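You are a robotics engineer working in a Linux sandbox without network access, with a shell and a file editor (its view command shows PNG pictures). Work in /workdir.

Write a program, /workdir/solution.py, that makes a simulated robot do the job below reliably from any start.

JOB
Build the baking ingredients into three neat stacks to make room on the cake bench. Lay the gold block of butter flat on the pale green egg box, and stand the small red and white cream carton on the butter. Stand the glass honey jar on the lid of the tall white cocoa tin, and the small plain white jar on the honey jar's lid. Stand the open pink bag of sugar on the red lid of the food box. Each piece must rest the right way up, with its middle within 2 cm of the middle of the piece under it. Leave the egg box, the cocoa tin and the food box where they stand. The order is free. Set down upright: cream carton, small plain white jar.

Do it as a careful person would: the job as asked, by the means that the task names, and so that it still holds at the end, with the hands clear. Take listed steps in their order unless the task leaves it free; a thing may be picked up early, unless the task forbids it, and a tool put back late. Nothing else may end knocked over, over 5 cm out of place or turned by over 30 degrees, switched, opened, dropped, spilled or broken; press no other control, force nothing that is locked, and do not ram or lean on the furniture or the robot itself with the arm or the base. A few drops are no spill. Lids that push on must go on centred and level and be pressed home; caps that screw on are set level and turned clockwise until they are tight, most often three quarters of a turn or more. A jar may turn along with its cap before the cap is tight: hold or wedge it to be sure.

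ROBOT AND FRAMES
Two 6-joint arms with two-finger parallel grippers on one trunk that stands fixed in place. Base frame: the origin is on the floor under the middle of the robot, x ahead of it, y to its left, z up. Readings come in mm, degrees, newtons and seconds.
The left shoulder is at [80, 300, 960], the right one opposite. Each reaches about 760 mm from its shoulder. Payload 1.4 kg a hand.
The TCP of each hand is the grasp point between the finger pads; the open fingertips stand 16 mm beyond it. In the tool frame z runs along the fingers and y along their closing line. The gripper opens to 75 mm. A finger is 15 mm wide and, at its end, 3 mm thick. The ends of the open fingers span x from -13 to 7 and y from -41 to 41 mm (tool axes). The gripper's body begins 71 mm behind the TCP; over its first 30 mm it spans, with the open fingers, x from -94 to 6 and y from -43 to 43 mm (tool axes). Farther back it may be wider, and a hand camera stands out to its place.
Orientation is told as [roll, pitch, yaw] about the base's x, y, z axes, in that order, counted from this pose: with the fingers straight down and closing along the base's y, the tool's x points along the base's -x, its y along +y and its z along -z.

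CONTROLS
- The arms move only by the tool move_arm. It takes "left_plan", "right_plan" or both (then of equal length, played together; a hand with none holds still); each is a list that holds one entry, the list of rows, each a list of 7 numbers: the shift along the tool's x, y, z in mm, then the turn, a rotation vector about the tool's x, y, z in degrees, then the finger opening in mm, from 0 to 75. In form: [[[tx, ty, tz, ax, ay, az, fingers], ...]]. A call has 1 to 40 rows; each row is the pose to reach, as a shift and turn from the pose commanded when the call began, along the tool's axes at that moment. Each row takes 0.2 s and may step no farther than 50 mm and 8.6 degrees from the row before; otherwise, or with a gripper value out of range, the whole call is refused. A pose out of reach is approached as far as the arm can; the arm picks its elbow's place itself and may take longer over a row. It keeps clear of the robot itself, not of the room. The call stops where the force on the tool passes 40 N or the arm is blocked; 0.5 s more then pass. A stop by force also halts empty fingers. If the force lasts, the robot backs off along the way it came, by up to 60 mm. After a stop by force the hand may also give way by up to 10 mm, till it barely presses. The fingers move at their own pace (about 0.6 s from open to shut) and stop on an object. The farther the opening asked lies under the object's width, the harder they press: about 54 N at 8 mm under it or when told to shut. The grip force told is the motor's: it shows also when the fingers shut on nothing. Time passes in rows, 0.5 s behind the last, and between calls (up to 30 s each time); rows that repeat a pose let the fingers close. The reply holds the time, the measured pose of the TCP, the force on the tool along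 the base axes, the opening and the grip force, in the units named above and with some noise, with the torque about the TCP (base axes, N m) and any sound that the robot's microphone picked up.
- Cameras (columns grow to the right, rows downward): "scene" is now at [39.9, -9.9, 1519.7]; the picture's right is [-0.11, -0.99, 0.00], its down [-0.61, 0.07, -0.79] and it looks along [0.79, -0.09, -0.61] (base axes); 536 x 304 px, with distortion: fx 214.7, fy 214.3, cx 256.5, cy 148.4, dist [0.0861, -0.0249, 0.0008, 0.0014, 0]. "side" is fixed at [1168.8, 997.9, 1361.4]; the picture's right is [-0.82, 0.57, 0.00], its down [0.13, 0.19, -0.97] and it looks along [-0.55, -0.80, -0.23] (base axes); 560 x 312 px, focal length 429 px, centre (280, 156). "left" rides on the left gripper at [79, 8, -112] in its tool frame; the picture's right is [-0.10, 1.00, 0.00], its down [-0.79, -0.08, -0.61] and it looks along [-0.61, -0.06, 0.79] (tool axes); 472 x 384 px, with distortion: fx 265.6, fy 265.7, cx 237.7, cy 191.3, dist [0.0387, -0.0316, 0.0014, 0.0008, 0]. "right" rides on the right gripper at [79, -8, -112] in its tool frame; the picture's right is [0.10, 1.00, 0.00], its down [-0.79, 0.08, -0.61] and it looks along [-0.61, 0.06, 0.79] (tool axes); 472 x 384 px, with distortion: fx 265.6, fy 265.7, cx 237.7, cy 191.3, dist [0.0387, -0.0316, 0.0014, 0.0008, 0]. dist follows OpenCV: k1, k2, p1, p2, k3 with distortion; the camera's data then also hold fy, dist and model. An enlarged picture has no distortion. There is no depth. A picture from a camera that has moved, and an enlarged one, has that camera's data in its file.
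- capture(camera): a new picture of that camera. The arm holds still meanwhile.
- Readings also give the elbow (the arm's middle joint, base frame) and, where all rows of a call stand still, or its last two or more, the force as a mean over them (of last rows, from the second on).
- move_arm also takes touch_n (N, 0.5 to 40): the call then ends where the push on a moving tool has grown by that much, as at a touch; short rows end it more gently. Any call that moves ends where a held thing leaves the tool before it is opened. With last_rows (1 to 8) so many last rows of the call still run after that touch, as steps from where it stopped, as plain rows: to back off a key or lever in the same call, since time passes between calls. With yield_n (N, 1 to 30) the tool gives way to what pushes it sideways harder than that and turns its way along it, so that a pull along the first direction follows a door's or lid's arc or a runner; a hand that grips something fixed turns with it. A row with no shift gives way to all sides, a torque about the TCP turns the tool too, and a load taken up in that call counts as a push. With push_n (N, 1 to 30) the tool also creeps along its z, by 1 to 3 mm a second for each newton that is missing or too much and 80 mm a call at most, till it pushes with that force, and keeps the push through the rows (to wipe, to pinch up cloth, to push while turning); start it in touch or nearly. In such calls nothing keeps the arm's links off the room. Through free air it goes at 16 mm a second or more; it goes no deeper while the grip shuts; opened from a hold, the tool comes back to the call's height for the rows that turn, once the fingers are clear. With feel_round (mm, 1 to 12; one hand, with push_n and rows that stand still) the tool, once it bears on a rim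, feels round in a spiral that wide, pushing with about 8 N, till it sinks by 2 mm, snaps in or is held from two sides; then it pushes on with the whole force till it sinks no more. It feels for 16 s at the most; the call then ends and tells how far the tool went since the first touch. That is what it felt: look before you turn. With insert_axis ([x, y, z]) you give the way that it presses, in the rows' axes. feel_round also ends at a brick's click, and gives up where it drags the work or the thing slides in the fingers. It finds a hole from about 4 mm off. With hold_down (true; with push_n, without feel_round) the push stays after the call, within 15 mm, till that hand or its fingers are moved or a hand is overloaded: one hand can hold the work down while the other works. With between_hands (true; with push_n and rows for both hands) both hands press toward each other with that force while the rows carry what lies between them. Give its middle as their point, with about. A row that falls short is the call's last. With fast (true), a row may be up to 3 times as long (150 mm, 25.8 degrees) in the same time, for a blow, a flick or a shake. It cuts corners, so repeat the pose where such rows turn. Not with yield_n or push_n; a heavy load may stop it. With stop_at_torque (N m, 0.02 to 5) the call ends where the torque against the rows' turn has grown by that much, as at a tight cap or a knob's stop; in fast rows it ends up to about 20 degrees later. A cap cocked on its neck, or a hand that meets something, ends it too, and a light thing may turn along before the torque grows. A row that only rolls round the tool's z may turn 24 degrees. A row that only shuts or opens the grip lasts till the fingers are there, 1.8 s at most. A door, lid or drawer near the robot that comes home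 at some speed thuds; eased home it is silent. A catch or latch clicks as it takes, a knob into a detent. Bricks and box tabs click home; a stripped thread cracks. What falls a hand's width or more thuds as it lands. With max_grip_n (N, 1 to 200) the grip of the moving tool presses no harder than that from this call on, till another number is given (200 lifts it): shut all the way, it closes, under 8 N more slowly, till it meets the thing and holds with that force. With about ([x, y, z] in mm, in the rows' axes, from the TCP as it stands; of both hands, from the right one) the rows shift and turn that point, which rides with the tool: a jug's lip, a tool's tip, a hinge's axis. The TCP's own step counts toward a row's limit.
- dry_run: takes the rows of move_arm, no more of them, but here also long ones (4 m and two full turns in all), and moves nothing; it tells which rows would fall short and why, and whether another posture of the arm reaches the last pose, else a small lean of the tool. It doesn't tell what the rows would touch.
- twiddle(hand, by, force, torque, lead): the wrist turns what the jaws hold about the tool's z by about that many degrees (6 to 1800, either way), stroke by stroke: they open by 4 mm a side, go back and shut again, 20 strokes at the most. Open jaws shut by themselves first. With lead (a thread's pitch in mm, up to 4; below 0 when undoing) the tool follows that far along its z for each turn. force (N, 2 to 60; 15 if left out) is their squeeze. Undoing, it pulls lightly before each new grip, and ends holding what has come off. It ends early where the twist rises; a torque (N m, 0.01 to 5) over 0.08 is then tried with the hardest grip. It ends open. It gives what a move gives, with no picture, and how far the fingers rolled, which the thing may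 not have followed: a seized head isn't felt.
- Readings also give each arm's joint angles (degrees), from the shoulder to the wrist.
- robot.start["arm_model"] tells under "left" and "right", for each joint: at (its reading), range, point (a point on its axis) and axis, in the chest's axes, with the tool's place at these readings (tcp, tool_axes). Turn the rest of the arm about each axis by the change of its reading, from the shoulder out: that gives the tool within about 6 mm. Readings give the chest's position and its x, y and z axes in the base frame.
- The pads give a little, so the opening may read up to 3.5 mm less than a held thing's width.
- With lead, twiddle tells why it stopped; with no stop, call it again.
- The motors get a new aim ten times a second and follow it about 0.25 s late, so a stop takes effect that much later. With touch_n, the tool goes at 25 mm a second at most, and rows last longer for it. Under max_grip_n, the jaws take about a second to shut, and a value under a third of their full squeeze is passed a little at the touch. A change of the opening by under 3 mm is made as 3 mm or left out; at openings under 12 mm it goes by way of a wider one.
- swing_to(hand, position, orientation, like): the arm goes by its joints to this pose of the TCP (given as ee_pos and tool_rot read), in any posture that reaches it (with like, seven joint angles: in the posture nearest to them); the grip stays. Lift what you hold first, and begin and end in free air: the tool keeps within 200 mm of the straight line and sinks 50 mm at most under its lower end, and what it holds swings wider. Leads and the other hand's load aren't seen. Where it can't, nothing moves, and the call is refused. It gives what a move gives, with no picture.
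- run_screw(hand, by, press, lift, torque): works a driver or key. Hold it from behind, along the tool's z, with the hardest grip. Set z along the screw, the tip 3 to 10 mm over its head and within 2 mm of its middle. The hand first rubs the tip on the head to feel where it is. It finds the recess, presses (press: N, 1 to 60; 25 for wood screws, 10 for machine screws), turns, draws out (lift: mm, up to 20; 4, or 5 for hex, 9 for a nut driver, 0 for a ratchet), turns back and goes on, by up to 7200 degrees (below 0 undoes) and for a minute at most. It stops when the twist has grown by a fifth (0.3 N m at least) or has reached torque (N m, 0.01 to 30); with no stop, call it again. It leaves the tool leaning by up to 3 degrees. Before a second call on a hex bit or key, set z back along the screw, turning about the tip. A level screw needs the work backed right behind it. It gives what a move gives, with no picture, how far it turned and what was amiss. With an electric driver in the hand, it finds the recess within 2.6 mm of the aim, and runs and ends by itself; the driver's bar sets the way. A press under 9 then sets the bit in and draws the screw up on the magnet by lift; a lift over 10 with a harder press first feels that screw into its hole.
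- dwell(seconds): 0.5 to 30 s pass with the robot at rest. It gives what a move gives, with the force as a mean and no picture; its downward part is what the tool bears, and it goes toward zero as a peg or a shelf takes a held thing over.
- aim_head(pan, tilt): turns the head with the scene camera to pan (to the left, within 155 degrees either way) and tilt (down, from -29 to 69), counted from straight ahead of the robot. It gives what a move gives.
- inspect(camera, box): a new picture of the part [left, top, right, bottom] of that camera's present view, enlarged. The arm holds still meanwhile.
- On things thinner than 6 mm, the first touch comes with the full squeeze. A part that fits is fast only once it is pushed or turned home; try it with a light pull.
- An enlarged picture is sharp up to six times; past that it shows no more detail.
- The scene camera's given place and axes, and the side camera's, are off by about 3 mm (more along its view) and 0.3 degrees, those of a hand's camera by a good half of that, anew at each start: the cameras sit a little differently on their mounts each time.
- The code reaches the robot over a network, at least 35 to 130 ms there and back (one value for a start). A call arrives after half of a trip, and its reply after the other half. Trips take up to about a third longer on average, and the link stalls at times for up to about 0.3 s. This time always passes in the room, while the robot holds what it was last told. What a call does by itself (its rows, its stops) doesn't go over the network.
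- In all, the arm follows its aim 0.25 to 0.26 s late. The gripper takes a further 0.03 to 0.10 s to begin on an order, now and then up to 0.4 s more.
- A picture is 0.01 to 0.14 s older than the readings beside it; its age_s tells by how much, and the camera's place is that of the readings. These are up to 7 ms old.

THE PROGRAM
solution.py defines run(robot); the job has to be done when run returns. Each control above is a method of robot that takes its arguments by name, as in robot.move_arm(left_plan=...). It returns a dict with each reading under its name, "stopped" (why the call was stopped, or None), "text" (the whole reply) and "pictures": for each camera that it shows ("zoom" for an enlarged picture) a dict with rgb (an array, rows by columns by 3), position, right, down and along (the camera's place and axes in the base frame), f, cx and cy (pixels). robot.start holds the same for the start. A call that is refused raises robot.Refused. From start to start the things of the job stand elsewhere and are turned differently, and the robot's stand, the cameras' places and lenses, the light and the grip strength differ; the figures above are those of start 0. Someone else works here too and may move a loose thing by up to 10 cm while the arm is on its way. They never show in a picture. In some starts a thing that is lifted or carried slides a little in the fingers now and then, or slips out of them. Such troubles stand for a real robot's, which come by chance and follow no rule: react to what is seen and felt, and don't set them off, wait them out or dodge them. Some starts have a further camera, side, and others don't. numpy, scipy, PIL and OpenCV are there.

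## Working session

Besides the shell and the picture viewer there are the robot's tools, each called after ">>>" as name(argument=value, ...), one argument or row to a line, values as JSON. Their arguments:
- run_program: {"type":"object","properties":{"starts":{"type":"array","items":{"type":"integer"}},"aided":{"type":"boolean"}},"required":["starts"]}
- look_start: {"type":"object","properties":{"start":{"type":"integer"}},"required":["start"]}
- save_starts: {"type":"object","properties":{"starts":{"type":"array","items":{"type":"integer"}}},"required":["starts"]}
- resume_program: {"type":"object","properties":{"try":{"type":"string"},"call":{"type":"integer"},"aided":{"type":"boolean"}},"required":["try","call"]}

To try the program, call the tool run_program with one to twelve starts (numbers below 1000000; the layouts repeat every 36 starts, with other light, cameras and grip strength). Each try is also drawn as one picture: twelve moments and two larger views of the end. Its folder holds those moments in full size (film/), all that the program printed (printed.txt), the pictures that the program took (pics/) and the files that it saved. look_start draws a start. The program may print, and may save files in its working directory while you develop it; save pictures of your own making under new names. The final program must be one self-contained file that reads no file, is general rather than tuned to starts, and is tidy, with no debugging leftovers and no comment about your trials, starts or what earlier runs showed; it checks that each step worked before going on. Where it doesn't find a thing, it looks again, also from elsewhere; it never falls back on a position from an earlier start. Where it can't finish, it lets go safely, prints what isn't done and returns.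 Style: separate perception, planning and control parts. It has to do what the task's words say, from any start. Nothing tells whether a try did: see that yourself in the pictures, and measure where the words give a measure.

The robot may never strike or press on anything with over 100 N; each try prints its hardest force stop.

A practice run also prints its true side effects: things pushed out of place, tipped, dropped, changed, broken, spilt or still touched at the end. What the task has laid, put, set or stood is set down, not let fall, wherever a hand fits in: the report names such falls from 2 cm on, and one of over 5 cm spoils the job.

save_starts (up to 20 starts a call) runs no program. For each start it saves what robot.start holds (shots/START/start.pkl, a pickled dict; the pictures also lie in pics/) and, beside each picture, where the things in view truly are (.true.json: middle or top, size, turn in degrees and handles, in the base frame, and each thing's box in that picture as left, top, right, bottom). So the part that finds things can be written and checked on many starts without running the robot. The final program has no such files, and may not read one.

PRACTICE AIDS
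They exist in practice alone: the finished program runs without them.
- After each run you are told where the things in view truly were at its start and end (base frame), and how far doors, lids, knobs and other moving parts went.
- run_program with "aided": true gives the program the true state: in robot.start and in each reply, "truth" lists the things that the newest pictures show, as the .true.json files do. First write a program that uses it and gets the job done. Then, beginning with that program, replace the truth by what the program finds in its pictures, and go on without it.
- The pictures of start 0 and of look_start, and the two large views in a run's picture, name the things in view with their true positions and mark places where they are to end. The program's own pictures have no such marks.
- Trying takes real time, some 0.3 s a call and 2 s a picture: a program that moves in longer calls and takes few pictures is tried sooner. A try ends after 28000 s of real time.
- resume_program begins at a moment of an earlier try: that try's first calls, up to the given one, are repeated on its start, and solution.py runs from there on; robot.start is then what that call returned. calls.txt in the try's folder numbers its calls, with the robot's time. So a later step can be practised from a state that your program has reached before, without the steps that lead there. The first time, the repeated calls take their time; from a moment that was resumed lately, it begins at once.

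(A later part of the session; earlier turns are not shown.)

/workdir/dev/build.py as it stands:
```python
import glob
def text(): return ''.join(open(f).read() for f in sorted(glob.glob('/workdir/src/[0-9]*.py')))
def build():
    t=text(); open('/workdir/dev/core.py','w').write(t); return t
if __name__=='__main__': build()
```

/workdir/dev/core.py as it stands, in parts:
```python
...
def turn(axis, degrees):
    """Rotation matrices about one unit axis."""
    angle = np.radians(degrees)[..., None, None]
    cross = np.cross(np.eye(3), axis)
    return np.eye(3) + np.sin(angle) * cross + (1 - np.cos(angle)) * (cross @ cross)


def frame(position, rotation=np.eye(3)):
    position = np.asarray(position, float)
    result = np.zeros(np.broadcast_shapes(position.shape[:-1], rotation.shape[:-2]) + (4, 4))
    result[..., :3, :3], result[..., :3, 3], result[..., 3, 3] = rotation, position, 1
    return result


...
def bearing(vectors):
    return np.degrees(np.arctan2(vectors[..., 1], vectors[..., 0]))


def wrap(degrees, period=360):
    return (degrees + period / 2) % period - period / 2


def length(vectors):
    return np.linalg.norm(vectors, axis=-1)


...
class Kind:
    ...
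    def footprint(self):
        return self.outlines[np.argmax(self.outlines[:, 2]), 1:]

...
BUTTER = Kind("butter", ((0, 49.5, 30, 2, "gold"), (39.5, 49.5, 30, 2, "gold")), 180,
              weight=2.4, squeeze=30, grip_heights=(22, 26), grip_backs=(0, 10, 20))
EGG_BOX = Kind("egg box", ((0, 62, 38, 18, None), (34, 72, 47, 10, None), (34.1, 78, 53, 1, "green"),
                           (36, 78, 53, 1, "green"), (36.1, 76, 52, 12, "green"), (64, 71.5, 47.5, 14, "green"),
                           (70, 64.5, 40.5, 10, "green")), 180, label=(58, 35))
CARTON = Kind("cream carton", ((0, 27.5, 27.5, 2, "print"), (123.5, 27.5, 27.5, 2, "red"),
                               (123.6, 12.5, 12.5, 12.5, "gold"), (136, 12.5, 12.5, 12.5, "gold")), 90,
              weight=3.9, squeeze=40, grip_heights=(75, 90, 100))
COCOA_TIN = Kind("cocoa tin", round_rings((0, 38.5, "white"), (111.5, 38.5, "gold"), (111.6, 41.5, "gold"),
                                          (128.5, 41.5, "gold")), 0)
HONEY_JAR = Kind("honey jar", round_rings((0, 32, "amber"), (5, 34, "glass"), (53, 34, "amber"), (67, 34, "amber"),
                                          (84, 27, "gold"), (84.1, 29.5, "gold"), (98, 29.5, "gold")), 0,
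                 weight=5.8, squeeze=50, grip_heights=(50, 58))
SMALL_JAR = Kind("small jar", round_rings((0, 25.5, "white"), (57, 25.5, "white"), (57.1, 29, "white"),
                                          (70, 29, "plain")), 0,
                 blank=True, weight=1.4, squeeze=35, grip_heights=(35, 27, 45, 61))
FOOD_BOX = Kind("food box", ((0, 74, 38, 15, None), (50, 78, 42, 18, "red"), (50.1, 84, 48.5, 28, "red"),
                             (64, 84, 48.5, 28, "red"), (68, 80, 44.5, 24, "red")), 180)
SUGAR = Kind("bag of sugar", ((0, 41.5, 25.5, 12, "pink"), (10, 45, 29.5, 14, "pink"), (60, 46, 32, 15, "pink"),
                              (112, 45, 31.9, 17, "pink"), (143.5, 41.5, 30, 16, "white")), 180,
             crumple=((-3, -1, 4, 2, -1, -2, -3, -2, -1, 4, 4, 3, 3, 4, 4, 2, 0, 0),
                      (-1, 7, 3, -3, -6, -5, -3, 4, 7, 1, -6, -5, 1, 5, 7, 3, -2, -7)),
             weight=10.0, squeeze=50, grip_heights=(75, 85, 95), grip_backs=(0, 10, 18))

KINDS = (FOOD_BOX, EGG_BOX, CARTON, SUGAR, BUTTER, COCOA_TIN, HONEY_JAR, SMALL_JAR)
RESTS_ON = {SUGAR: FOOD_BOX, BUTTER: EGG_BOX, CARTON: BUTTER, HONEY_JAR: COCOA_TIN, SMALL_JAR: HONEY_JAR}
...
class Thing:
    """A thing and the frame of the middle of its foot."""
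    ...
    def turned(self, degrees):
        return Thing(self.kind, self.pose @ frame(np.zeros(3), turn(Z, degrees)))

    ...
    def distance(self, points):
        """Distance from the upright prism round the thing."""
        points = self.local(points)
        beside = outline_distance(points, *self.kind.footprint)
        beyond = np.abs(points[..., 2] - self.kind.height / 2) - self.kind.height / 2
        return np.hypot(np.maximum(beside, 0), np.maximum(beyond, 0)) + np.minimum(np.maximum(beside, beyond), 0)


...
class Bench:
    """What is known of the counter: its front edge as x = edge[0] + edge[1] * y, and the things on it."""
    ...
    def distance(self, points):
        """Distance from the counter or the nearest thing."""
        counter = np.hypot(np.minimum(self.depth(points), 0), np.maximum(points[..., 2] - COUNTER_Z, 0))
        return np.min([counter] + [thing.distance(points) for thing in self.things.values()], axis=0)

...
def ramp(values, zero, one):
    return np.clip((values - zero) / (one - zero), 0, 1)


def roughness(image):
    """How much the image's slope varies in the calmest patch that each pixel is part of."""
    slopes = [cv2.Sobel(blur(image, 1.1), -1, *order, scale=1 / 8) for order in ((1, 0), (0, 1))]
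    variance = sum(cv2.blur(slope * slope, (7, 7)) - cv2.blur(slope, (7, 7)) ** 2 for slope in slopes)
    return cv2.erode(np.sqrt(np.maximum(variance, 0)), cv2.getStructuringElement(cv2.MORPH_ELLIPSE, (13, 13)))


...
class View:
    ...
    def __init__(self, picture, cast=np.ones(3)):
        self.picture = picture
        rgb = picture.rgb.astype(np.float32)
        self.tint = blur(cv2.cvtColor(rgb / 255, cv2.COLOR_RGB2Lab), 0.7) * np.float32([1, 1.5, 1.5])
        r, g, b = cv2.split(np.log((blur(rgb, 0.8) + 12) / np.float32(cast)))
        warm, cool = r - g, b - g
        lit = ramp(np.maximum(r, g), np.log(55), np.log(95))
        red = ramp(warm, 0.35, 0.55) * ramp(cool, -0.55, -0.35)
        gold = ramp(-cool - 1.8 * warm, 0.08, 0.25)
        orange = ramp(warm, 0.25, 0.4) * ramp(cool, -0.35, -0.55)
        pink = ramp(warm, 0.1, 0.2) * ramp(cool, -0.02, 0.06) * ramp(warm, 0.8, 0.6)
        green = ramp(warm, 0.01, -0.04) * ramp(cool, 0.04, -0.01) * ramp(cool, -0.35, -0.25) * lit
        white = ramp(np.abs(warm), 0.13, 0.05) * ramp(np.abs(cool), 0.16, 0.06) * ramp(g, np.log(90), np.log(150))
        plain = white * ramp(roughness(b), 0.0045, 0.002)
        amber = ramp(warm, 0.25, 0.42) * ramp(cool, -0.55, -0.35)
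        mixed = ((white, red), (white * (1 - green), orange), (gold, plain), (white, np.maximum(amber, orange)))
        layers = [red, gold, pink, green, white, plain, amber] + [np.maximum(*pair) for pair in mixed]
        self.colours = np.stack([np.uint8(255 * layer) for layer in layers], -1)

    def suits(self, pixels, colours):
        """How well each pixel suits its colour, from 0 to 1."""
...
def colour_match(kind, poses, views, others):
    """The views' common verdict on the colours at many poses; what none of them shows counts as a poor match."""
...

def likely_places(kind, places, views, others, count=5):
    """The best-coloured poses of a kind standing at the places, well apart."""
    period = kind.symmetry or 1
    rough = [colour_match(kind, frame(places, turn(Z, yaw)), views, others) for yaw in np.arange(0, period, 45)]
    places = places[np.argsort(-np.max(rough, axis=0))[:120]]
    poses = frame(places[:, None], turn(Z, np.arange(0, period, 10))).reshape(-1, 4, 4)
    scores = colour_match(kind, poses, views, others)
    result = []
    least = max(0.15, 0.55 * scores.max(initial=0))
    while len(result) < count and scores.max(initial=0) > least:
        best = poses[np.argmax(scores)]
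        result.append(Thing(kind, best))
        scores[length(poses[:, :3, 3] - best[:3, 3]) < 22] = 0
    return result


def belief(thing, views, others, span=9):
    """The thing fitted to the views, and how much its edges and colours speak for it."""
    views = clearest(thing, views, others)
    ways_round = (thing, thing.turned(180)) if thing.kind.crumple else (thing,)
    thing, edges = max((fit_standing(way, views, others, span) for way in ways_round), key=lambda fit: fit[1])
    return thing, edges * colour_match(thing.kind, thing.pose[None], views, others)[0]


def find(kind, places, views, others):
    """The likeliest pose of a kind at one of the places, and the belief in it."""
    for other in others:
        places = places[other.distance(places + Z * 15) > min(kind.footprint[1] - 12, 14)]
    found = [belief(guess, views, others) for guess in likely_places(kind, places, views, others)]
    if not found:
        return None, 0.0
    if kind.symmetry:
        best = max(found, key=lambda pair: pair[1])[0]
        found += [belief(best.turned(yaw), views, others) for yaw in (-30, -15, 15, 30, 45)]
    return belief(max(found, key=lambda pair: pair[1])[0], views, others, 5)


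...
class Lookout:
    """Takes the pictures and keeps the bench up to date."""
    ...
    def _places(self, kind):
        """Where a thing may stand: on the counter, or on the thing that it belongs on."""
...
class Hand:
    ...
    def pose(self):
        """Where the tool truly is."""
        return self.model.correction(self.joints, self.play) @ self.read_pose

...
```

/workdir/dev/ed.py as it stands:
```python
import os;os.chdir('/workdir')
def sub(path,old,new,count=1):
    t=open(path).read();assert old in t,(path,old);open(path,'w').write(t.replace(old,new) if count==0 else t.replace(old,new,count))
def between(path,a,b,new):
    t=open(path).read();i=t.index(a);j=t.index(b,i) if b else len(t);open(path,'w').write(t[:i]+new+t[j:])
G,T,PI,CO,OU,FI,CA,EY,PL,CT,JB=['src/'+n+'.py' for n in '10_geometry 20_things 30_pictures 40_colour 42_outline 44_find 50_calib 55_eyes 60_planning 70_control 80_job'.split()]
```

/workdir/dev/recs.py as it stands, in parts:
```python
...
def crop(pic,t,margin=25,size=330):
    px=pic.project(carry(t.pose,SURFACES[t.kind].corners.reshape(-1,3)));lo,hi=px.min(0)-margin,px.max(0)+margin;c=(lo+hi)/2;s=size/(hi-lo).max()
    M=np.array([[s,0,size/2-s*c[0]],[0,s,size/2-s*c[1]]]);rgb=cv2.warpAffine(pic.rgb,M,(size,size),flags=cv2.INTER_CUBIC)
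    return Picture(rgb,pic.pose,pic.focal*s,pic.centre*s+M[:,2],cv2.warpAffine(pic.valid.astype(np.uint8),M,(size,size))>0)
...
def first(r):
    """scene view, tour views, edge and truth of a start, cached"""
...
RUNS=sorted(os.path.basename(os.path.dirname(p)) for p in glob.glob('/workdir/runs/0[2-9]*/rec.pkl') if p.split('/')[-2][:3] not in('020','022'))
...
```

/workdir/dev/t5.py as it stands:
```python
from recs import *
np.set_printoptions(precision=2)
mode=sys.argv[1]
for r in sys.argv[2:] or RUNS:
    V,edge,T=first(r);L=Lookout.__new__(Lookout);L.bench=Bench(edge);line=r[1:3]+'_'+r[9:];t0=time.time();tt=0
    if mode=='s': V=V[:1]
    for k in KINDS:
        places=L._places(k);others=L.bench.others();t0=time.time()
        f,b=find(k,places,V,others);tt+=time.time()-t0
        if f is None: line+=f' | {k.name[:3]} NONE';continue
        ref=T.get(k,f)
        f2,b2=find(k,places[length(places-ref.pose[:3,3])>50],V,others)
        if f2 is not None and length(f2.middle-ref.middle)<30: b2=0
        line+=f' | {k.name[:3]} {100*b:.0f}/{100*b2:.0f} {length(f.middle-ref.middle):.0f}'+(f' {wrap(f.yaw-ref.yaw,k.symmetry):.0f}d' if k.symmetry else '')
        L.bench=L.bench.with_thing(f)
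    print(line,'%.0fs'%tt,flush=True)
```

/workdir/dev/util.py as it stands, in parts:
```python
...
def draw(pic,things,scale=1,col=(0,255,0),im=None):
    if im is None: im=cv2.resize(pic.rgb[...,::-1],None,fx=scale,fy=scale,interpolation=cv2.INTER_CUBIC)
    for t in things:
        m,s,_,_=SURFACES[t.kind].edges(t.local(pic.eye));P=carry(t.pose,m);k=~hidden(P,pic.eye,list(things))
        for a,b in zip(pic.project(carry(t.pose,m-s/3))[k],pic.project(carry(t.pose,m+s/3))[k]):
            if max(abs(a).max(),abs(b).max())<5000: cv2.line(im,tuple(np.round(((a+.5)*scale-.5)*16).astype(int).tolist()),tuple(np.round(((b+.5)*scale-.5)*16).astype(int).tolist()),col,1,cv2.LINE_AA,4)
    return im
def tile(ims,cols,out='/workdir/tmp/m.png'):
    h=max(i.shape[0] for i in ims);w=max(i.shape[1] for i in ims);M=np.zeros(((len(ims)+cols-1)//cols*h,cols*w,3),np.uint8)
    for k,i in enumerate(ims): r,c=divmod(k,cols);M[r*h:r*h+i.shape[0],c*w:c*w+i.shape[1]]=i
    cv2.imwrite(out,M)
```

View /workdir/tmp/m.png

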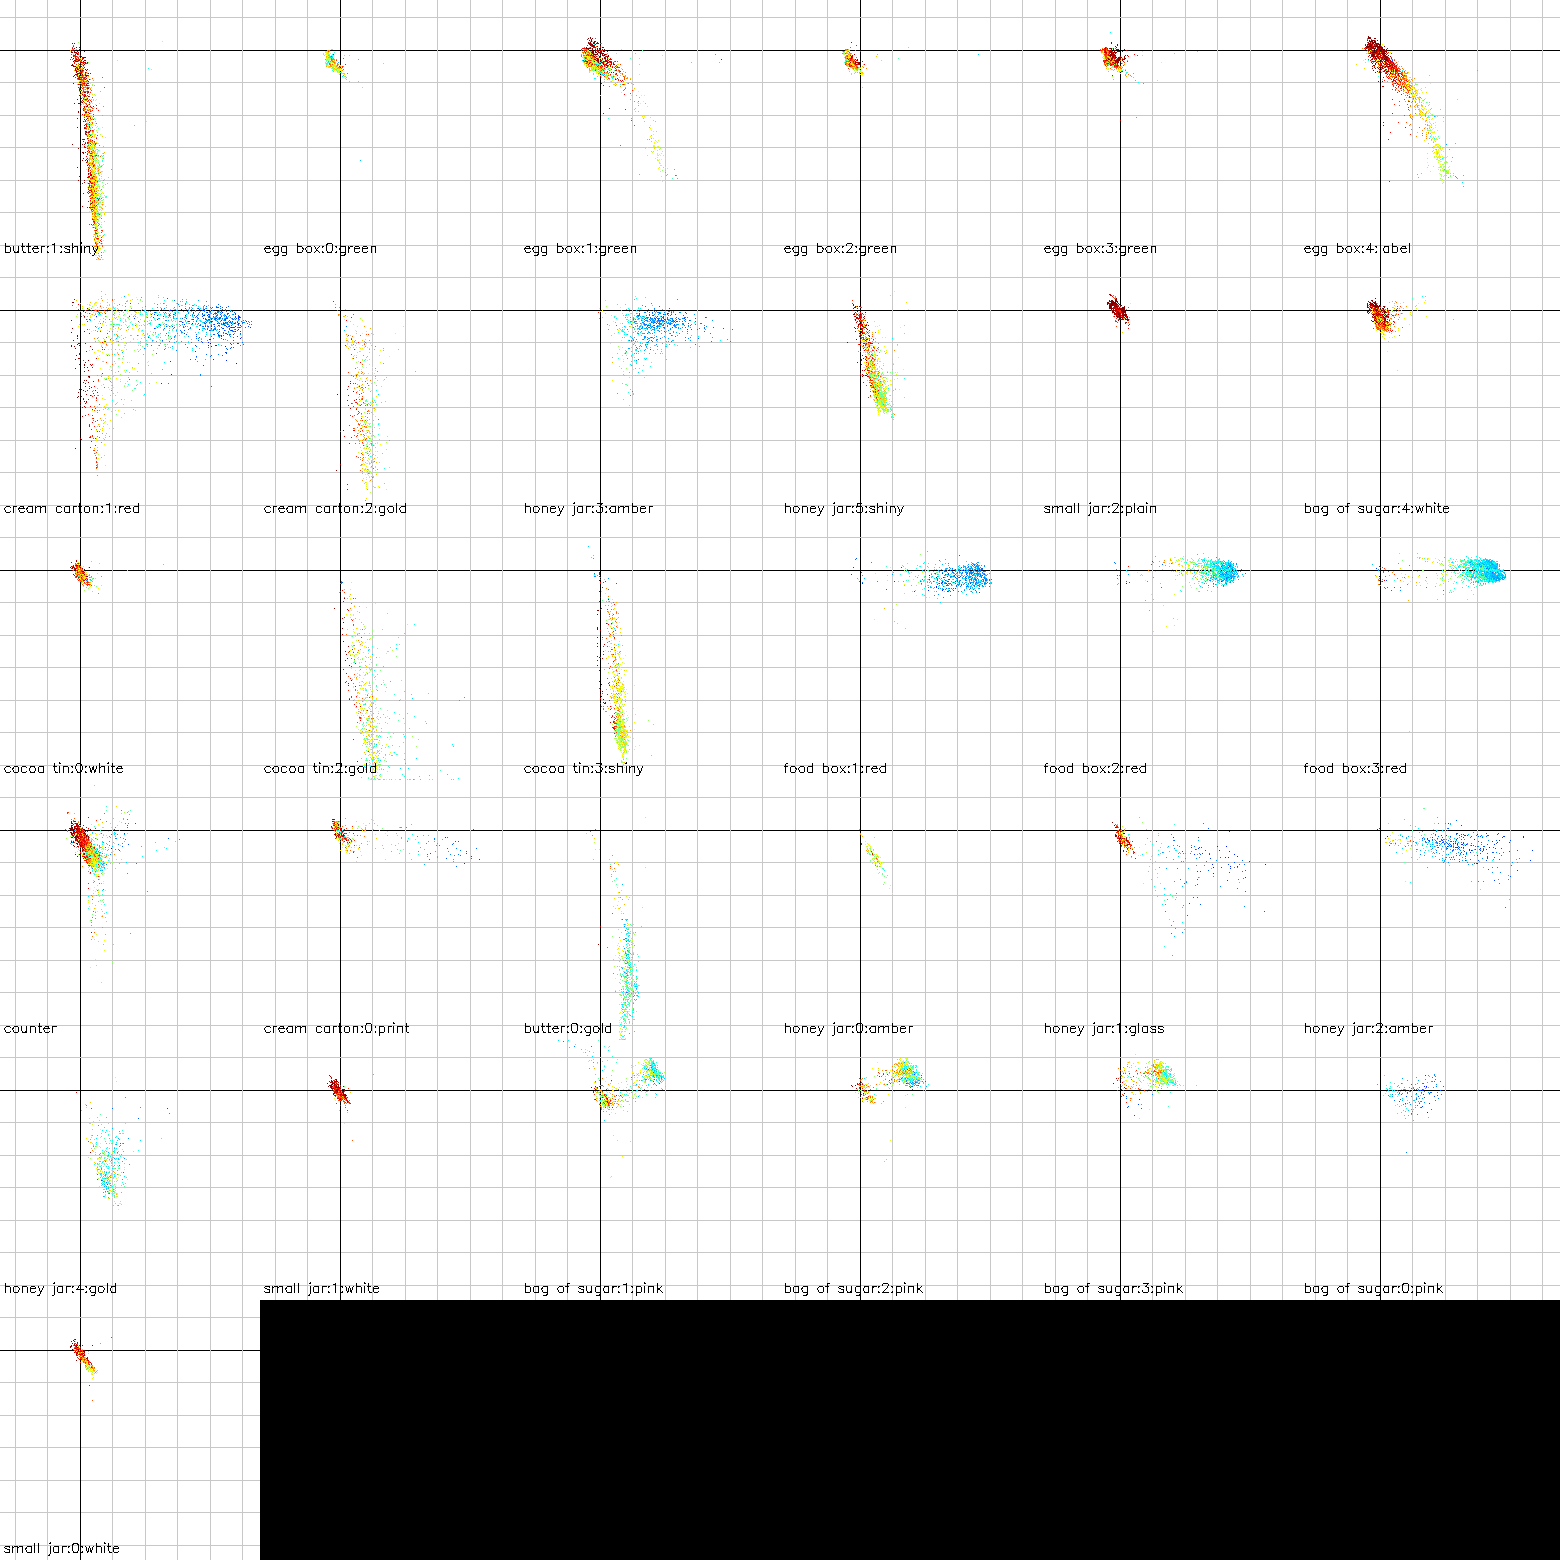

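```bash
cd /workdir/dev; export OMP_NUM_THREADS=1; python3 - <<'E'
from ed import *
between(CO,"        warm, cool = r - g","        self.colours =",'''        warm, cool = r - g, b - g
        ruddy = warm + 0.55 * cool  # stays the same under warmer or cooler light
        lit = ramp(np.maximum(r, g), np.log(55), np.log(95))
        red = ramp(warm, 0.35, 0.55) * ramp(cool, -0.55, -0.35)
        gold = ramp(-cool - 1.8 * warm, 0.08, 0.25)
        orange = ramp(warm, 0.14, 0.24) * ramp(cool, -0.28, -0.42)
        pink = ramp(warm, 0.1, 0.2) * ramp(cool, -0.02, 0.06) * ramp(warm, 0.8, 0.6)
        green = ramp(ruddy, -0.025, -0.065) * ramp(warm, -0.24, -0.16) * ramp(cool, -0.35, -0.25) * lit
        white = ramp(np.abs(warm), 0.13, 0.05) * ramp(np.abs(cool), 0.16, 0.06) * ramp(g, np.log(90), np.log(150))
        plain = white * ramp(roughness(b), 0.0045, 0.002)
        amber = ramp(ruddy, 0.06, 0.2) * ramp(g, np.log(170), np.log(120))
        glare = ramp(g, np.log(225), np.log(250))
        mixed = ((white, red), (white * (1 - green), orange), (gold, plain, glare), (white, amber, orange))
        layers = [red, gold, pink, green, white, plain, amber] + [np.max(parts, axis=0) for parts in mixed]
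''')
sub(T,'KINDS = (FOOD_BOX, EGG_BOX, CARTON, SUGAR, BUTTER, COCOA_TIN, HONEY_JAR, SMALL_JAR)','KINDS = (FOOD_BOX, CARTON, SUGAR, BUTTER, COCOA_TIN, HONEY_JAR, EGG_BOX, SMALL_JAR)')
E
cat > both.sh <<'E'
#!/bin/bash
# both.sh script args... : runs over all recorded starts on two cores
cd /workdir/dev; export OMP_NUM_THREADS=1; python3 build.py
R=($(python3 -c "from recs import *;print(*[r for r in RUNS if r not in ('021_start16','021_start18') and r>='${FROM:-0}'])")); h=$(( (${#R[@]}+1)/2 ))
timeout 560 python3 "$@" ${R[@]:0:$h} > ../tmp/a.txt 2>&1 & timeout 560 python3 "$@" ${R[@]:$h} > ../tmp/b.txt 2>&1; wait; cat ../tmp/a.txt ../tmp/b.txt
E
chmod +x both.sh; ./both.sh t5.py m
```

```text
21_12 | foo 55/23 3 1d | cre 18/6 0 -0d | bag 21/3 2 2d | but 35/6 2 0d | coc 34/3 3 | hon 18/1 3 | egg 20/8 0 1d | sma 15/5 2 23s
21_13 | foo 61/24 1 0d | cre 30/4 1 -1d | bag 20/4 1 1d | but 43/7 1 0d | coc 29/5 1 | hon 22/2 1 | egg 25/9 0 0d | sma 17/4 1 23s
21_15 | foo 56/23 2 0d | cre 30/4 1 -1d | bag 23/0 1 -1d | but 44/0 1 -0d | coc 30/3 0 | hon 21/3 2 | egg 17/7 1 -2d | sma 11/5 2 20s
21_20 | foo 34/12 1 -0d | cre 35/3 3 2d | bag 31/8 0 0d | but 48/12 1 1d | coc 29/6 4 | hon 19/2 3 | egg 18/6 3 0d | sma 19/8 3 19s
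21_22 | foo 44/18 0 -0d | cre 23/3 2 -1d | bag 19/2 0 1d | but 42/9 1 -0d | coc 37/2 1 | hon 17/2 1 | egg 21/7 2 -0d | sma 14/3 2 20s
21_23 | foo 58/22 1 0d | cre 23/2 1 -3d | bag 23/0 1 1d | but 37/7 0 0d | coc 30/2 1 | hon 24/1 1 | egg 21/7 1 1d | sma 14/4 1 20s
23_16 | foo 61/20 1 0d | cre 32/5 1 -1d | bag 25/0 1 -0d | but 51/0 0 0d | coc 32/7 3 | hon 23/1 1 | egg 29/5 1 0d | sma 13/3 3 23s
23_18 | foo 59/0 2 -1d | cre 37/6 3 0d | bag 28/4 4 0d | but 44/11 3 0d | coc 32/6 5 | hon 24/1 3 | egg 25/7 1 0d | sma 19/6 7 23s
23_36 | foo 50/21 1 0d | cre 30/4 0 -0d | bag 29/5 1 1d | but 39/12 1 0d | coc 25/4 3 | hon 25/2 0 | egg 20/3 0 0d | sma 13/6 3 25s
23_37 | foo 61/19 1 -0d | cre 27/3 1 2d | bag 15/3 1 -0d | but 37/13 1 0d | coc 30/2 0 | hon 20/2 1 | egg 19/7 1 0d | sma 19/3 0 27s
23_38 | foo 30/15 3 -2d | cre 30/3 1 1d | bag 30/4 2 0d | but 48/8 1 0d | coc 35/4 3 | hon 24/4 2 | egg 19/6 7 -1d | sma 13/5 4 24s
23_39 | foo 62/23 2 0d | cre 27/4 0 2d | bag 18/3 0 -1d | but 33/11 1 -0d | coc 30/3 1 | hon 28/1 0 | egg 4/4 721 -89d | sma 15/3 2 23s
23_42 | foo 30/9 2 0d | cre 39/6 2 0d | bag 26/4 2 -0d | but 47/9 2 0d | coc 40/5 4 | hon 25/2 4 | egg 17/8 5 4d | sma 16/5 5 23s
23_47 | foo 47/16 1 0d | cre 39/5 1 -0d | bag 29/4 0 0d | but 43/0 1 0d | coc 31/4 0 | hon 24/3 1 | egg 26/6 0 -0d | sma 23/3 0 23s
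23_5 | foo 42/15 2 0d | cre 33/3 0 -1d | bag 24/0 1 0d | but 48/12 0 1d | coc 34/5 1 | hon 19/2 2 | egg 23/3 1 0d | sma 22/3 1 24s
23_9 | foo 38/15 0 0d | cre 25/2 2 2d | bag 25/3 0 -0d | but 46/8 1 1d | coc 31/5 0 | hon 18/1 3 | egg 19/0 1 0d | sma 19/2 1 22s
```

```bash
cd /workdir/dev; ./both.sh t5.py s
```

```text
21_12 | foo 73/23 2 0d | cre 30/13 2 1d | bag 44/5 1 0d | but 39/20 0 0d | coc 52/5 2 | hon 20/7 3 | egg 35/9 1 0d | sma 27/5 2 3s
21_13 | foo 75/8 0 0d | cre 36/12 1 -1d | bag 27/2 1 1d | but 43/20 0 -0d | coc 36/8 1 | hon 24/6 1 | egg 32/8 0 0d | sma 23/6 1 3s
21_15 | foo 66/10 2 1d | cre 33/9 1 -2d | bag 34/5 0 0d | but 55/23 1 0d | coc 25/3 1 | hon 23/2 2 | egg 25/6 1 -1d | sma 19/5 2 3s
21_20 | foo 48/23 0 -0d | cre 39/8 2 3d | bag 39/8 1 0d | but 54/28 0 1d | coc 30/4 4 | hon 22/2 2 | egg 28/6 3 0d | sma 21/4 3 3s
21_22 | foo 67/13 0 0d | cre 24/9 2 -0d | bag 35/6 0 1d | but 39/18 1 -0d | coc 31/2 3 | hon 20/7 1 | egg 34/8 2 -0d | sma 24/3 2 3s
21_23 | foo 78/20 1 0d | cre 34/4 1 -1d | bag 43/0 1 0d | but 17/17 460 60d | coc 41/3 1 | hon 26/8 1 | egg 32/6 1 1d | sma 24/5 1 3s
23_16 | foo 74/13 1 -0d | cre 42/3 1 0d | bag 38/0 2 1d | but 55/18 0 0d | coc 50/4 3 | hon 27/6 2 | egg 44/11 1 0d | sma 17/4 3 3s
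23_18 | foo 59/19 1 -0d | cre 44/10 2 0d | bag 40/6 4 0d | but 53/25 2 -0d | coc 38/3 5 | hon 32/1 3 | egg 26/4 0 0d | sma 20/3 7 3s
23_36 | foo 52/12 1 0d | cre 37/9 0 -2d | bag 37/0 2 0d | but 43/26 1 0d | coc 27/4 2 | hon 26/4 2 | egg 20/7 1 0d | sma 16/7 3 3s
23_37 | foo 75/18 0 -0d | cre 44/6 0 0d | bag 32/3 0 -0d | but 58/19 1 0d | coc 40/6 1 | hon 24/7 0 | egg 43/9 1 0d | sma 28/5 0 3s
23_38 | foo 33/7 4 -1d | cre 39/11 1 -0d | bag 45/9 3 1d | but 58/23 1 0d | coc 36/5 4 | hon 38/5 3 | egg 29/7 6 -0d | sma 18/6 5 3s
23_39 | foo 64/0 2 0d | cre 38/9 1 -2d | bag 33/0 1 -1d | but 48/29 2 0d | coc 26/4 1 | hon 34/6 1 | egg 25/2 3 0d | sma 13/4 2 3s
23_42 | foo 37/15 3 1d | cre 41/11 2 0d | bag 44/0 3 1d | but 28/28 476 81d | coc 34/5 4 | hon 30/4 4 | egg 17/9 3 0d | sma 22/6 5 3s
23_47 | foo 79/20 1 0d | cre 53/6 1 2d | bag 38/0 0 -0d | but 50/19 1 -0d | coc 41/3 0 | hon 15/9 1 | egg 32/9 1 -0d | sma 34/6 0 3s
23_5 | foo 70/17 0 0d | cre 40/5 1 0d | bag 28/2 1 -1d | but 54/19 1 1d | coc 52/5 1 | hon 18/9 2 | egg 44/10 1 -0d | sma 38/10 1 3s
23_9 | foo 70/15 0 0d | cre 29/4 2 -2d | bag 25/5 1 -1d | but 51/12 0 0d | coc 44/5 0 | hon 10/9 0 | egg 34/5 1 0d | sma 51/5 1 3s
```

```bash
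cd /workdir/dev; export OMP_NUM_THREADS=1; python3 - <<'E'
from ed import *
between(FI,'def likely_places','def belief','''def likely_poses(kind, places, yaw_step, views, others, count):
    """The best-coloured poses of a kind standing at the places, well apart."""
    poses = frame(places[:, None], turn(Z, np.arange(0, kind.symmetry or 1, yaw_step))).reshape(-1, 4, 4)
    scores = colour_match(kind, poses, views, others)
    result = []
    least = max(0.15, 0.55 * scores.max(initial=0))
    while len(result) < count and scores.max(initial=0) > least:
        best = poses[np.argmax(scores)]
        result.append(Thing(kind, best))
        scores[length(poses[:, :3, 3] - best[:3, 3]) < 0.9 * kind.footprint[1]] = 0
    return result


''')
sub(FI,'''    found = [belief(guess, views, others) for guess in likely_places(kind, places, views, others)]
''','''    near = np.zeros(len(places), bool)
    for guess in likely_poses(kind, places, 45, views, others, 20):
        near |= length(places - guess.pose[:3, 3]) < 16
    found = [belief(guess, views, others) for guess in likely_poses(kind, places[near], 10, views, others, 8)]
''')
sub(T,'KINDS = (FOOD_BOX, CARTON, SUGAR, BUTTER, COCOA_TIN, HONEY_JAR, EGG_BOX, SMALL_JAR)','KINDS = (FOOD_BOX, CARTON, SUGAR, COCOA_TIN, HONEY_JAR, BUTTER, EGG_BOX, SMALL_JAR)')
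E
./both.sh t5.py s;./both.sh t5.py m
```

```text
21_12 | foo 73/23 2 0d | cre 34/13 1 0d | bag 44/5 1 0d | coc 52/5 2 | hon 20/7 3 | but 39/11 0 0d | egg 35/9 1 0d | sma 27/5 2 3s
21_13 | foo 75/13 0 0d | cre 36/12 1 -1d | bag 27/2 1 1d | coc 36/8 1 | hon 24/6 1 | but 43/12 0 -0d | egg 32/8 0 0d | sma 23/5 1 3s
21_15 | foo 66/17 2 1d | cre 33/9 1 -2d | bag 34/5 0 0d | coc 25/3 1 | hon 23/4 2 | but 55/8 1 0d | egg 24/6 1 -1d | sma 19/5 2 3s
21_20 | foo 48/0 0 -0d | cre 39/8 2 3d | bag 39/8 1 0d | coc 30/3 4 | hon 22/4 2 | but 54/15 0 1d | egg 28/6 3 0d | sma 21/4 3 3s
21_22 | foo 67/13 0 0d | cre 24/6 2 -0d | bag 35/6 0 1d | coc 31/1 3 | hon 20/7 1 | but 39/4 1 -0d | egg 34/8 2 -0d | sma 24/3 2 3s
21_23 | foo 78/20 1 0d | cre 34/4 1 -1d | bag 43/0 1 0d | coc 41/5 1 | hon 26/8 1 | but 22/13 27 90d | egg 32/6 1 1d | sma 24/5 1 3s
23_16 | foo 74/12 1 -0d | cre 42/4 1 0d | bag 38/0 2 1d | coc 50/4 3 | hon 27/6 2 | but 55/13 0 0d | egg 44/8 1 0d | sma 17/4 3 3s
23_18 | foo 59/12 1 -0d | cre 44/10 2 0d | bag 40/6 4 0d | coc 38/3 5 | hon 32/5 3 | but 53/11 2 -0d | egg 26/7 0 0d | sma 20/3 7 3s
23_36 | foo 52/8 1 0d | cre 37/9 0 -2d | bag 37/0 2 0d | coc 27/4 2 | hon 26/3 2 | but 43/11 1 0d | egg 20/7 1 0d | sma 16/6 3 3s
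23_37 | foo 75/14 0 -0d | cre 44/6 0 0d | bag 32/3 0 -0d | coc 40/6 1 | hon 24/7 0 | but 58/19 1 0d | egg 43/9 1 0d | sma 28/5 0 3s
23_38 | foo 33/7 4 -1d | cre 39/11 1 -0d | bag 45/9 3 1d | coc 36/5 4 | hon 38/5 3 | but 58/9 1 0d | egg 29/7 6 -0d | sma 18/6 5 3s
23_39 | foo 64/0 2 0d | cre 38/10 1 -2d | bag 33/0 1 -1d | coc 26/4 1 | hon 34/5 1 | but 48/13 2 0d | egg 25/3 3 0d | sma 13/4 2 3s
23_42 | foo 37/15 3 1d | cre 41/11 2 0d | bag 44/0 3 1d | coc 34/5 4 | hon 30/4 4 | but 26/14 26 89d | egg 17/5 4 1d | sma 22/6 5 3s
23_47 | foo 79/20 1 0d | cre 53/5 1 2d | bag 38/0 0 -0d | coc 41/5 0 | hon 15/9 1 | but 50/14 1 -0d | egg 32/11 1 -0d | sma 34/6 0 2s
23_5 | foo 70/17 0 0d | cre 40/1 1 0d | bag 28/2 1 -1d | coc 52/6 1 | hon 18/9 2 | but 54/16 1 1d | egg 44/10 1 -0d | sma 38/10 1 3s
23_9 | foo 70/15 0 0d | cre 29/4 2 -2d | bag 25/6 1 -1d | coc 44/5 0 | hon 10/9 0 | but 51/10 0 0d | egg 34/7 1 0d | sma 51/5 1 3s
21_12 | foo 55/23 3 1d | cre 18/6 0 -0d | bag 21/0 2 2d | coc 34/4 3 | hon 18/1 3 | but 35/8 2 0d | egg 20/4 0 1d | sma 15/5 2 23s
21_13 | foo 61/24 1 0d | cre 30/3 1 -1d | bag 20/4 1 1d | coc 29/5 1 | hon 22/2 1 | but 43/11 1 0d | egg 25/9 0 0d | sma 17/6 1 23s
21_15 | foo 56/23 2 0d | cre 30/4 1 -1d | bag 23/0 1 -1d | coc 30/5 0 | hon 21/3 2 | but 44/9 1 -0d | egg 17/7 1 -2d | sma 11/5 2 21s
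21_20 | foo 39/10 0 0d | cre 35/5 3 2d | bag 31/8 0 0d | coc 29/6 4 | hon 19/2 3 | but 48/12 1 1d | egg 19/5 4 0d | sma 19/8 3 22s
21_22 | foo 44/18 0 -0d | cre 24/3 2 -2d | bag 19/2 0 1d | coc 37/3 1 | hon 17/2 1 | but 42/4 1 -0d | egg 21/7 2 -0d | sma 14/4 2 23s
21_23 | foo 58/22 1 0d | cre 23/3 1 -3d | bag 23/0 1 1d | coc 30/3 1 | hon 24/1 1 | but 37/7 0 0d | egg 21/6 1 1d | sma 14/4 1 24s
23_16 | foo 61/11 1 0d | cre 32/5 1 -1d | bag 25/0 1 -0d | coc 32/7 3 | hon 23/1 1 | but 51/0 0 0d | egg 29/7 1 0d | sma 13/3 3 26s
23_18 | foo 59/14 2 -1d | cre 37/6 3 0d | bag 28/4 4 0d | coc 32/4 5 | hon 24/1 3 | but 44/11 3 0d | egg 25/4 1 0d | sma 19/6 7 26s
23_36 | foo 50/21 1 0d | cre 30/4 0 -0d | bag 29/5 1 1d | coc 25/4 3 | hon 25/2 0 | but 39/12 1 0d | egg 20/5 0 0d | sma 13/6 3 24s
23_37 | foo 61/19 1 -0d | cre 27/2 1 2d | bag 15/3 1 -0d | coc 30/2 0 | hon 20/2 1 | but 37/6 1 0d | egg 19/7 1 0d | sma 19/3 0 28s
23_38 | foo 30/9 3 -2d | cre 30/2 1 1d | bag 30/0 2 0d | coc 35/6 3 | hon 24/4 2 | but 48/8 1 0d | egg 19/6 7 -1d | sma 13/5 4 26s
23_39 | foo 62/23 2 0d | cre 27/5 0 2d | bag 19/3 0 -1d | coc 30/3 1 | hon 28/2 0 | but 33/11 1 -0d | egg 14/4 2 1d | sma 15/3 2 29s
23_42 | foo 30/14 2 0d | cre 39/6 2 0d | bag 26/4 2 -0d | coc 40/5 4 | hon 25/2 4 | but 47/9 2 0d | egg 17/8 5 4d | sma 16/5 5 26s
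23_47 | foo 47/19 1 0d | cre 39/5 1 -0d | bag 29/0 0 0d | coc 31/4 0 | hon 24/2 1 | but 43/0 1 0d | egg 26/9 0 -0d | sma 23/5 0 26s
23_5 | foo 42/18 2 0d | cre 33/4 0 -1d | bag 24/0 1 0d | coc 34/5 1 | hon 19/2 2 | but 48/12 0 1d | egg 23/11 1 0d | sma 22/3 1 26s
23_9 | foo 38/4 0 0d | cre 25/2 2 2d | bag 25/3 0 -0d | coc 31/5 0 | hon 18/1 3 | but 46/8 1 1d | egg 19/7 1 0d | sma 19/2 1 23s
```

```bash
cd /workdir/dev; export OMP_NUM_THREADS=1; python3 - <<'E'
from ed import *
sub(FI,'''        scores[length(poses[:, :3, 3] - best[:3, 3]) < 0.9 * kind.footprint[1]] = 0
''','''        alike = np.abs(wrap(bearing(poses[:, :2, 0]) - result[-1].yaw, kind.symmetry or 1)) < 50
        scores[alike & (length(poses[:, :3, 3] - best[:3, 3]) < 0.9 * kind.footprint[1])] = 0
''')
sub(FI,'45, views, others, 20)','45, views, others, 24)')
sub(FI,'10, views, others, 8)','10, views, others, 10)')
E
./both.sh t5.py s | cut -c1-200
```

```text
21_12 | foo 73/23 2 0d | cre 34/13 1 0d | bag 44/0 1 0d | coc 52/5 2 | hon 20/7 3 | but 39/11 0 0d | egg 35/9 1 0d | sma 27/5 2 4s
21_13 | foo 75/18 0 0d | cre 36/12 1 -1d | bag 27/5 1 1d | coc 36/8 1 | hon 24/6 1 | but 43/12 0 -0d | egg 32/8 0 0d | sma 23/5 1 4s
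21_15 | foo 66/25 2 1d | cre 33/9 1 -2d | bag 34/5 0 0d | coc 25/4 1 | hon 23/4 2 | but 55/8 1 0d | egg 24/11 1 -1d | sma 19/5 2 4s
21_20 | foo 48/0 0 -0d | cre 39/8 2 3d | bag 39/8 1 0d | coc 30/3 4 | hon 22/4 2 | but 54/16 0 1d | egg 28/6 3 0d | sma 21/4 3 4s
21_22 | foo 67/13 0 0d | cre 24/6 2 -0d | bag 35/2 0 1d | coc 31/1 3 | hon 20/7 1 | but 39/4 1 -0d | egg 34/8 2 -0d | sma 24/3 2 4s
21_23 | foo 78/20 1 0d | cre 34/4 1 -1d | bag 43/0 1 0d | coc 41/5 1 | hon 26/8 1 | but 22/13 27 90d | egg 32/6 1 1d | sma 24/5 1 4s
23_16 | foo 74/13 1 -0d | cre 42/4 1 0d | bag 38/0 2 1d | coc 50/4 3 | hon 27/6 2 | but 55/13 0 0d | egg 44/11 1 0d | sma 17/4 3 3s
23_18 | foo 59/16 1 -0d | cre 44/10 2 0d | bag 40/6 4 0d | coc 38/3 5 | hon 32/5 3 | but 53/11 2 -0d | egg 26/5 0 0d | sma 20/4 7 3s
23_36 | foo 52/12 1 0d | cre 37/9 0 -2d | bag 37/0 2 0d | coc 27/4 2 | hon 26/3 2 | but 43/11 1 0d | egg 20/6 1 0d | sma 16/6 3 4s
23_37 | foo 75/18 0 -0d | cre 44/6 0 0d | bag 32/3 0 -0d | coc 40/6 1 | hon 24/7 0 | but 58/19 1 0d | egg 43/9 1 0d | sma 28/5 0 4s
23_38 | foo 33/7 4 -1d | cre 39/11 1 -0d | bag 45/9 3 1d | coc 36/5 4 | hon 38/5 3 | but 58/9 1 0d | egg 29/7 6 -0d | sma 18/6 5 4s
23_39 | foo 64/19 2 0d | cre 38/10 1 -2d | bag 33/0 1 -1d | coc 26/4 1 | hon 34/5 1 | but 48/14 2 0d | egg 25/7 3 0d | sma 13/4 2 4s
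23_42 | foo 37/15 3 1d | cre 41/11 2 0d | bag 44/8 3 1d | coc 34/5 4 | hon 30/4 4 | but 53/14 3 -1d | egg 17/6 4 1d | sma 22/6 5 4s
23_47 | foo 79/20 1 0d | cre 53/5 1 2d | bag 38/0 0 -0d | coc 41/5 0 | hon 15/9 1 | but 50/14 1 -0d | egg 32/11 1 -0d | sma 34/6 0 3s
23_5 | foo 70/18 0 0d | cre 40/1 1 0d | bag 28/2 1 -1d | coc 52/6 1 | hon 18/9 2 | but 54/16 1 1d | egg 44/10 1 -0d | sma 38/10 1 3s
23_9 | foo 70/14 0 0d | cre 29/4 2 -2d | bag 25/5 1 -1d | coc 44/5 0 | hon 10/9 0 | but 51/10 0 0d | egg 34/7 1 0d | sma 51/5 1 4s
```

```bash
cd /workdir/dev; export OMP_NUM_THREADS=1; cat > t8.py <<'E'
from recs import *
np.set_printoptions(precision=2)
V,edge,T=first('021_start23');V=V[:1];k=BUTTER;others=[t for t in T.values() if t.kind is not k]
L=Lookout.__new__(Lookout);L.bench=Bench(edge);places=L._places(k)
for other in others: places=places[other.distance(places+Z*15)>14]
print(T[k].xy,T[k].yaw,colour_match(k,T[k].pose[None],V,others),belief(T[k],V,others)[1])
for g in likely_poses(k,places,45,V,others,24): print(g.xy,round(g.yaw),colour_match(k,g.pose[None],V,others))
ims=[];v=V[0]
c=crop(v.picture,T[k],margin=40,size=400);ims.append(draw(c,[T[k]]))
lay=v.colours[...,[COLOURS.index(n) for n in ('gold','shiny','white')]]
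ims.append(crop(replace(v.picture,rgb=np.ascontiguousarray(lay)),T[k],margin=40,size=400).rgb[...,::-1].copy());tile(ims,2)
E
timeout 100 python3 t8.py
```

```text
[509.67  80.57] 0.0 [0.65] 0.4221374420015561
[510.  80.] 0 [0.65]
[490.  70.] 90 [0.58]
[490. 100.] 45 [0.54]
[540.  80.] 45 [0.54]
[530. 100.] 135 [0.53]
[520.  60.] 90 [0.52]
[490. 100.] 135 [0.51]
[520.  30.] 90 [0.47]
[720. 420.] 0 [0.45]
[520.  50.] 0 [0.44]
[470.  80.] 0 [0.44]
[ 740. -250.] 0 [0.43]
[720. 470.] 0 [0.43]
[490.  30.] 90 [0.43]
[830. 420.] 90 [0.42]
[570.  80.] 0 [0.42]
[ 760. -270.] 0 [0.42]
[520. 110.] 45 [0.41]
[740. 400.] 90 [0.41]
[ 680. -240.] 0 [0.4]
[770. 400.] 90 [0.4]
[800. 420.] 90 [0.4]
[ 710. -240.] 0 [0.4]
[550.  60.] 135 [0.39]
```

View /workdir/tmp/m.png

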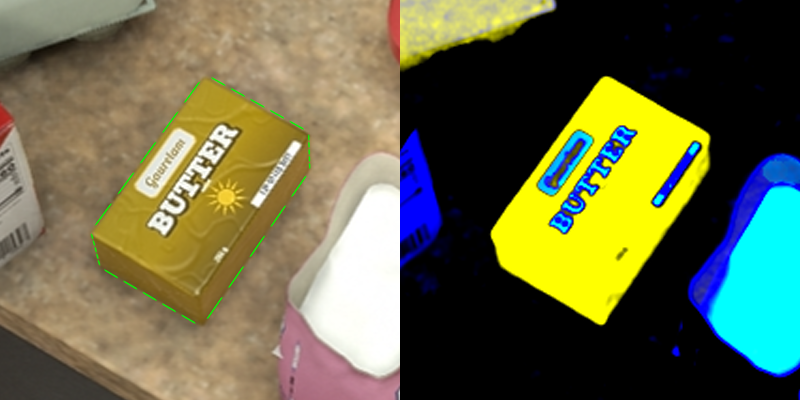

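```bash
cd /workdir/dev; export OMP_NUM_THREADS=1; cat >> t8.py <<'E'
near=length(places-T[k].pose[:3,3])<50
for g in likely_poses(k,places[near],10,V,others,10):
    t,b=belief(g,V,others);print(g.xy,round(g.yaw),colour_match(k,g.pose[None],V,others),'->',t.xy,round(t.yaw),round(b,2))
E
timeout 100 python3 t8.py | tail -10
```

```text
[510.  90.] 160 [0.7] -> [508.82  83.68] 172 0.15
[510. 100.] 40 [0.62] -> [501.79 100.54] 36 0.05
[510.  60.] 40 [0.62] -> [513.55  61.82] 29 0.09
[520.  90.] 100 [0.6] -> [528.79  99.86] 90 0.12
[490.  90.] 100 [0.59] -> [490.64  99.86] 90 0.09
[510.  60.] 100 [0.56] -> [502.29  60.86] 91 0.12
[530.  80.] 40 [0.56] -> [537.5   72.29] 33 0.05
[510.  60.] 150 [0.55] -> [505.71  56.43] 162 0.07
[530.  40.] 70 [0.53] -> [519.54  32.07] 76 0.09
[540.  70.] 120 [0.52] -> [545.66  59.54] 115 0.05
```

```bash
cd /workdir/dev; export OMP_NUM_THREADS=1; python3 - <<'E'
from ed import *
between(FI,'    found = [belief(guess','def find_edge','''    guesses = likely_poses(kind, places[near], 10, views, others, 10)
    if not guesses:
        return None, 0.0
    for count in (4, 1):
        found = sorted((belief(guess, views, others) for guess in guesses), key=lambda pair: -pair[1])
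        guesses = [thing for thing, _ in found[:count]]
    if kind.symmetry:
        found += [belief(guesses[0].turned(yaw), views, others) for yaw in (-30, -15, 15, 30, 45)]
    return belief(max(found, key=lambda pair: pair[1])[0], views, others, 5)


''')
E
./both.sh t5.py s | cut -c1-200
```

```text
21_12 | foo 73/0 2 0d | cre 34/13 1 1d | bag 44/0 0 0d | coc 52/5 2 | hon 20/7 3 | but 39/11 0 0d | egg 35/10 1 0d | sma 27/5 2 4s
21_13 | foo 75/23 0 0d | cre 36/2 1 -1d | bag 27/6 1 1d | coc 36/8 1 | hon 24/6 1 | but 43/12 0 -0d | egg 32/8 0 0d | sma 23/6 1 5s
21_15 | foo 65/0 2 1d | cre 33/9 1 -1d | bag 34/10 0 0d | coc 25/4 1 | hon 23/5 2 | but 55/13 1 0d | egg 24/11 1 -1d | sma 19/5 2 5s
21_20 | foo 48/22 1 -1d | cre 39/9 2 3d | bag 39/0 1 0d | coc 30/0 4 | hon 22/4 2 | but 54/16 0 1d | egg 28/6 3 0d | sma 21/5 3 5s
21_22 | foo 67/13 0 0d | cre 24/9 2 -0d | bag 35/0 0 1d | coc 31/2 3 | hon 20/7 1 | but 39/5 1 -0d | egg 34/8 2 -0d | sma 24/3 2 4s
21_23 | foo 78/0 1 0d | cre 34/5 1 -1d | bag 43/0 1 0d | coc 41/5 1 | hon 26/8 1 | but 40/13 0 -0d | egg 32/6 1 1d | sma 24/5 1 5s
23_16 | foo 74/0 1 -0d | cre 42/4 1 0d | bag 38/0 2 1d | coc 50/4 3 | hon 27/6 2 | but 55/13 0 0d | egg 44/11 1 0d | sma 17/4 3 4s
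23_18 | foo 59/17 1 -0d | cre 44/10 2 0d | bag 40/5 4 0d | coc 38/3 5 | hon 32/5 3 | but 53/11 2 -0d | egg 26/7 0 0d | sma 20/5 7 5s
23_36 | foo 52/0 1 0d | cre 37/10 0 -2d | bag 37/0 2 0d | coc 27/4 2 | hon 26/4 2 | but 43/11 1 0d | egg 20/7 1 0d | sma 16/6 3 5s
23_37 | foo 75/0 0 -0d | cre 44/3 0 0d | bag 32/0 0 -0d | coc 40/6 1 | hon 24/7 0 | but 58/19 1 0d | egg 43/9 1 0d | sma 28/5 0 5s
23_38 | foo 33/7 4 -1d | cre 39/11 1 -0d | bag 45/0 3 1d | coc 36/5 4 | hon 38/5 3 | but 58/11 1 0d | egg 29/13 6 -0d | sma 18/6 5 5s
23_39 | foo 64/19 2 0d | cre 39/10 2 -2d | bag 33/0 1 -1d | coc 26/4 1 | hon 34/6 1 | but 48/14 2 0d | egg 25/7 3 0d | sma 13/4 2 5s
23_42 | foo 37/15 3 1d | cre 41/11 2 0d | bag 44/0 3 1d | coc 34/5 4 | hon 30/4 4 | but 53/13 3 -1d | egg 10/6 15 2d | sma 22/7 5 4s
23_47 | foo 79/0 1 0d | cre 53/6 1 2d | bag 38/0 0 -0d | coc 41/5 0 | hon 15/9 1 | but 50/14 1 -0d | egg 32/9 1 -0d | sma 34/5 0 4s
23_5 | foo 70/0 0 0d | cre 40/4 1 0d | bag 28/2 1 -1d | coc 52/6 1 | hon 18/9 2 | but 54/16 1 1d | egg 44/13 1 -0d | sma 38/10 1 4s
23_9 | foo 70/19 0 0d | cre 27/4 2 -1d | bag 25/5 1 -1d | coc 44/5 0 | hon 10/9 0 | but 51/13 0 0d | egg 34/7 1 0d | sma 51/5 1 5s
```

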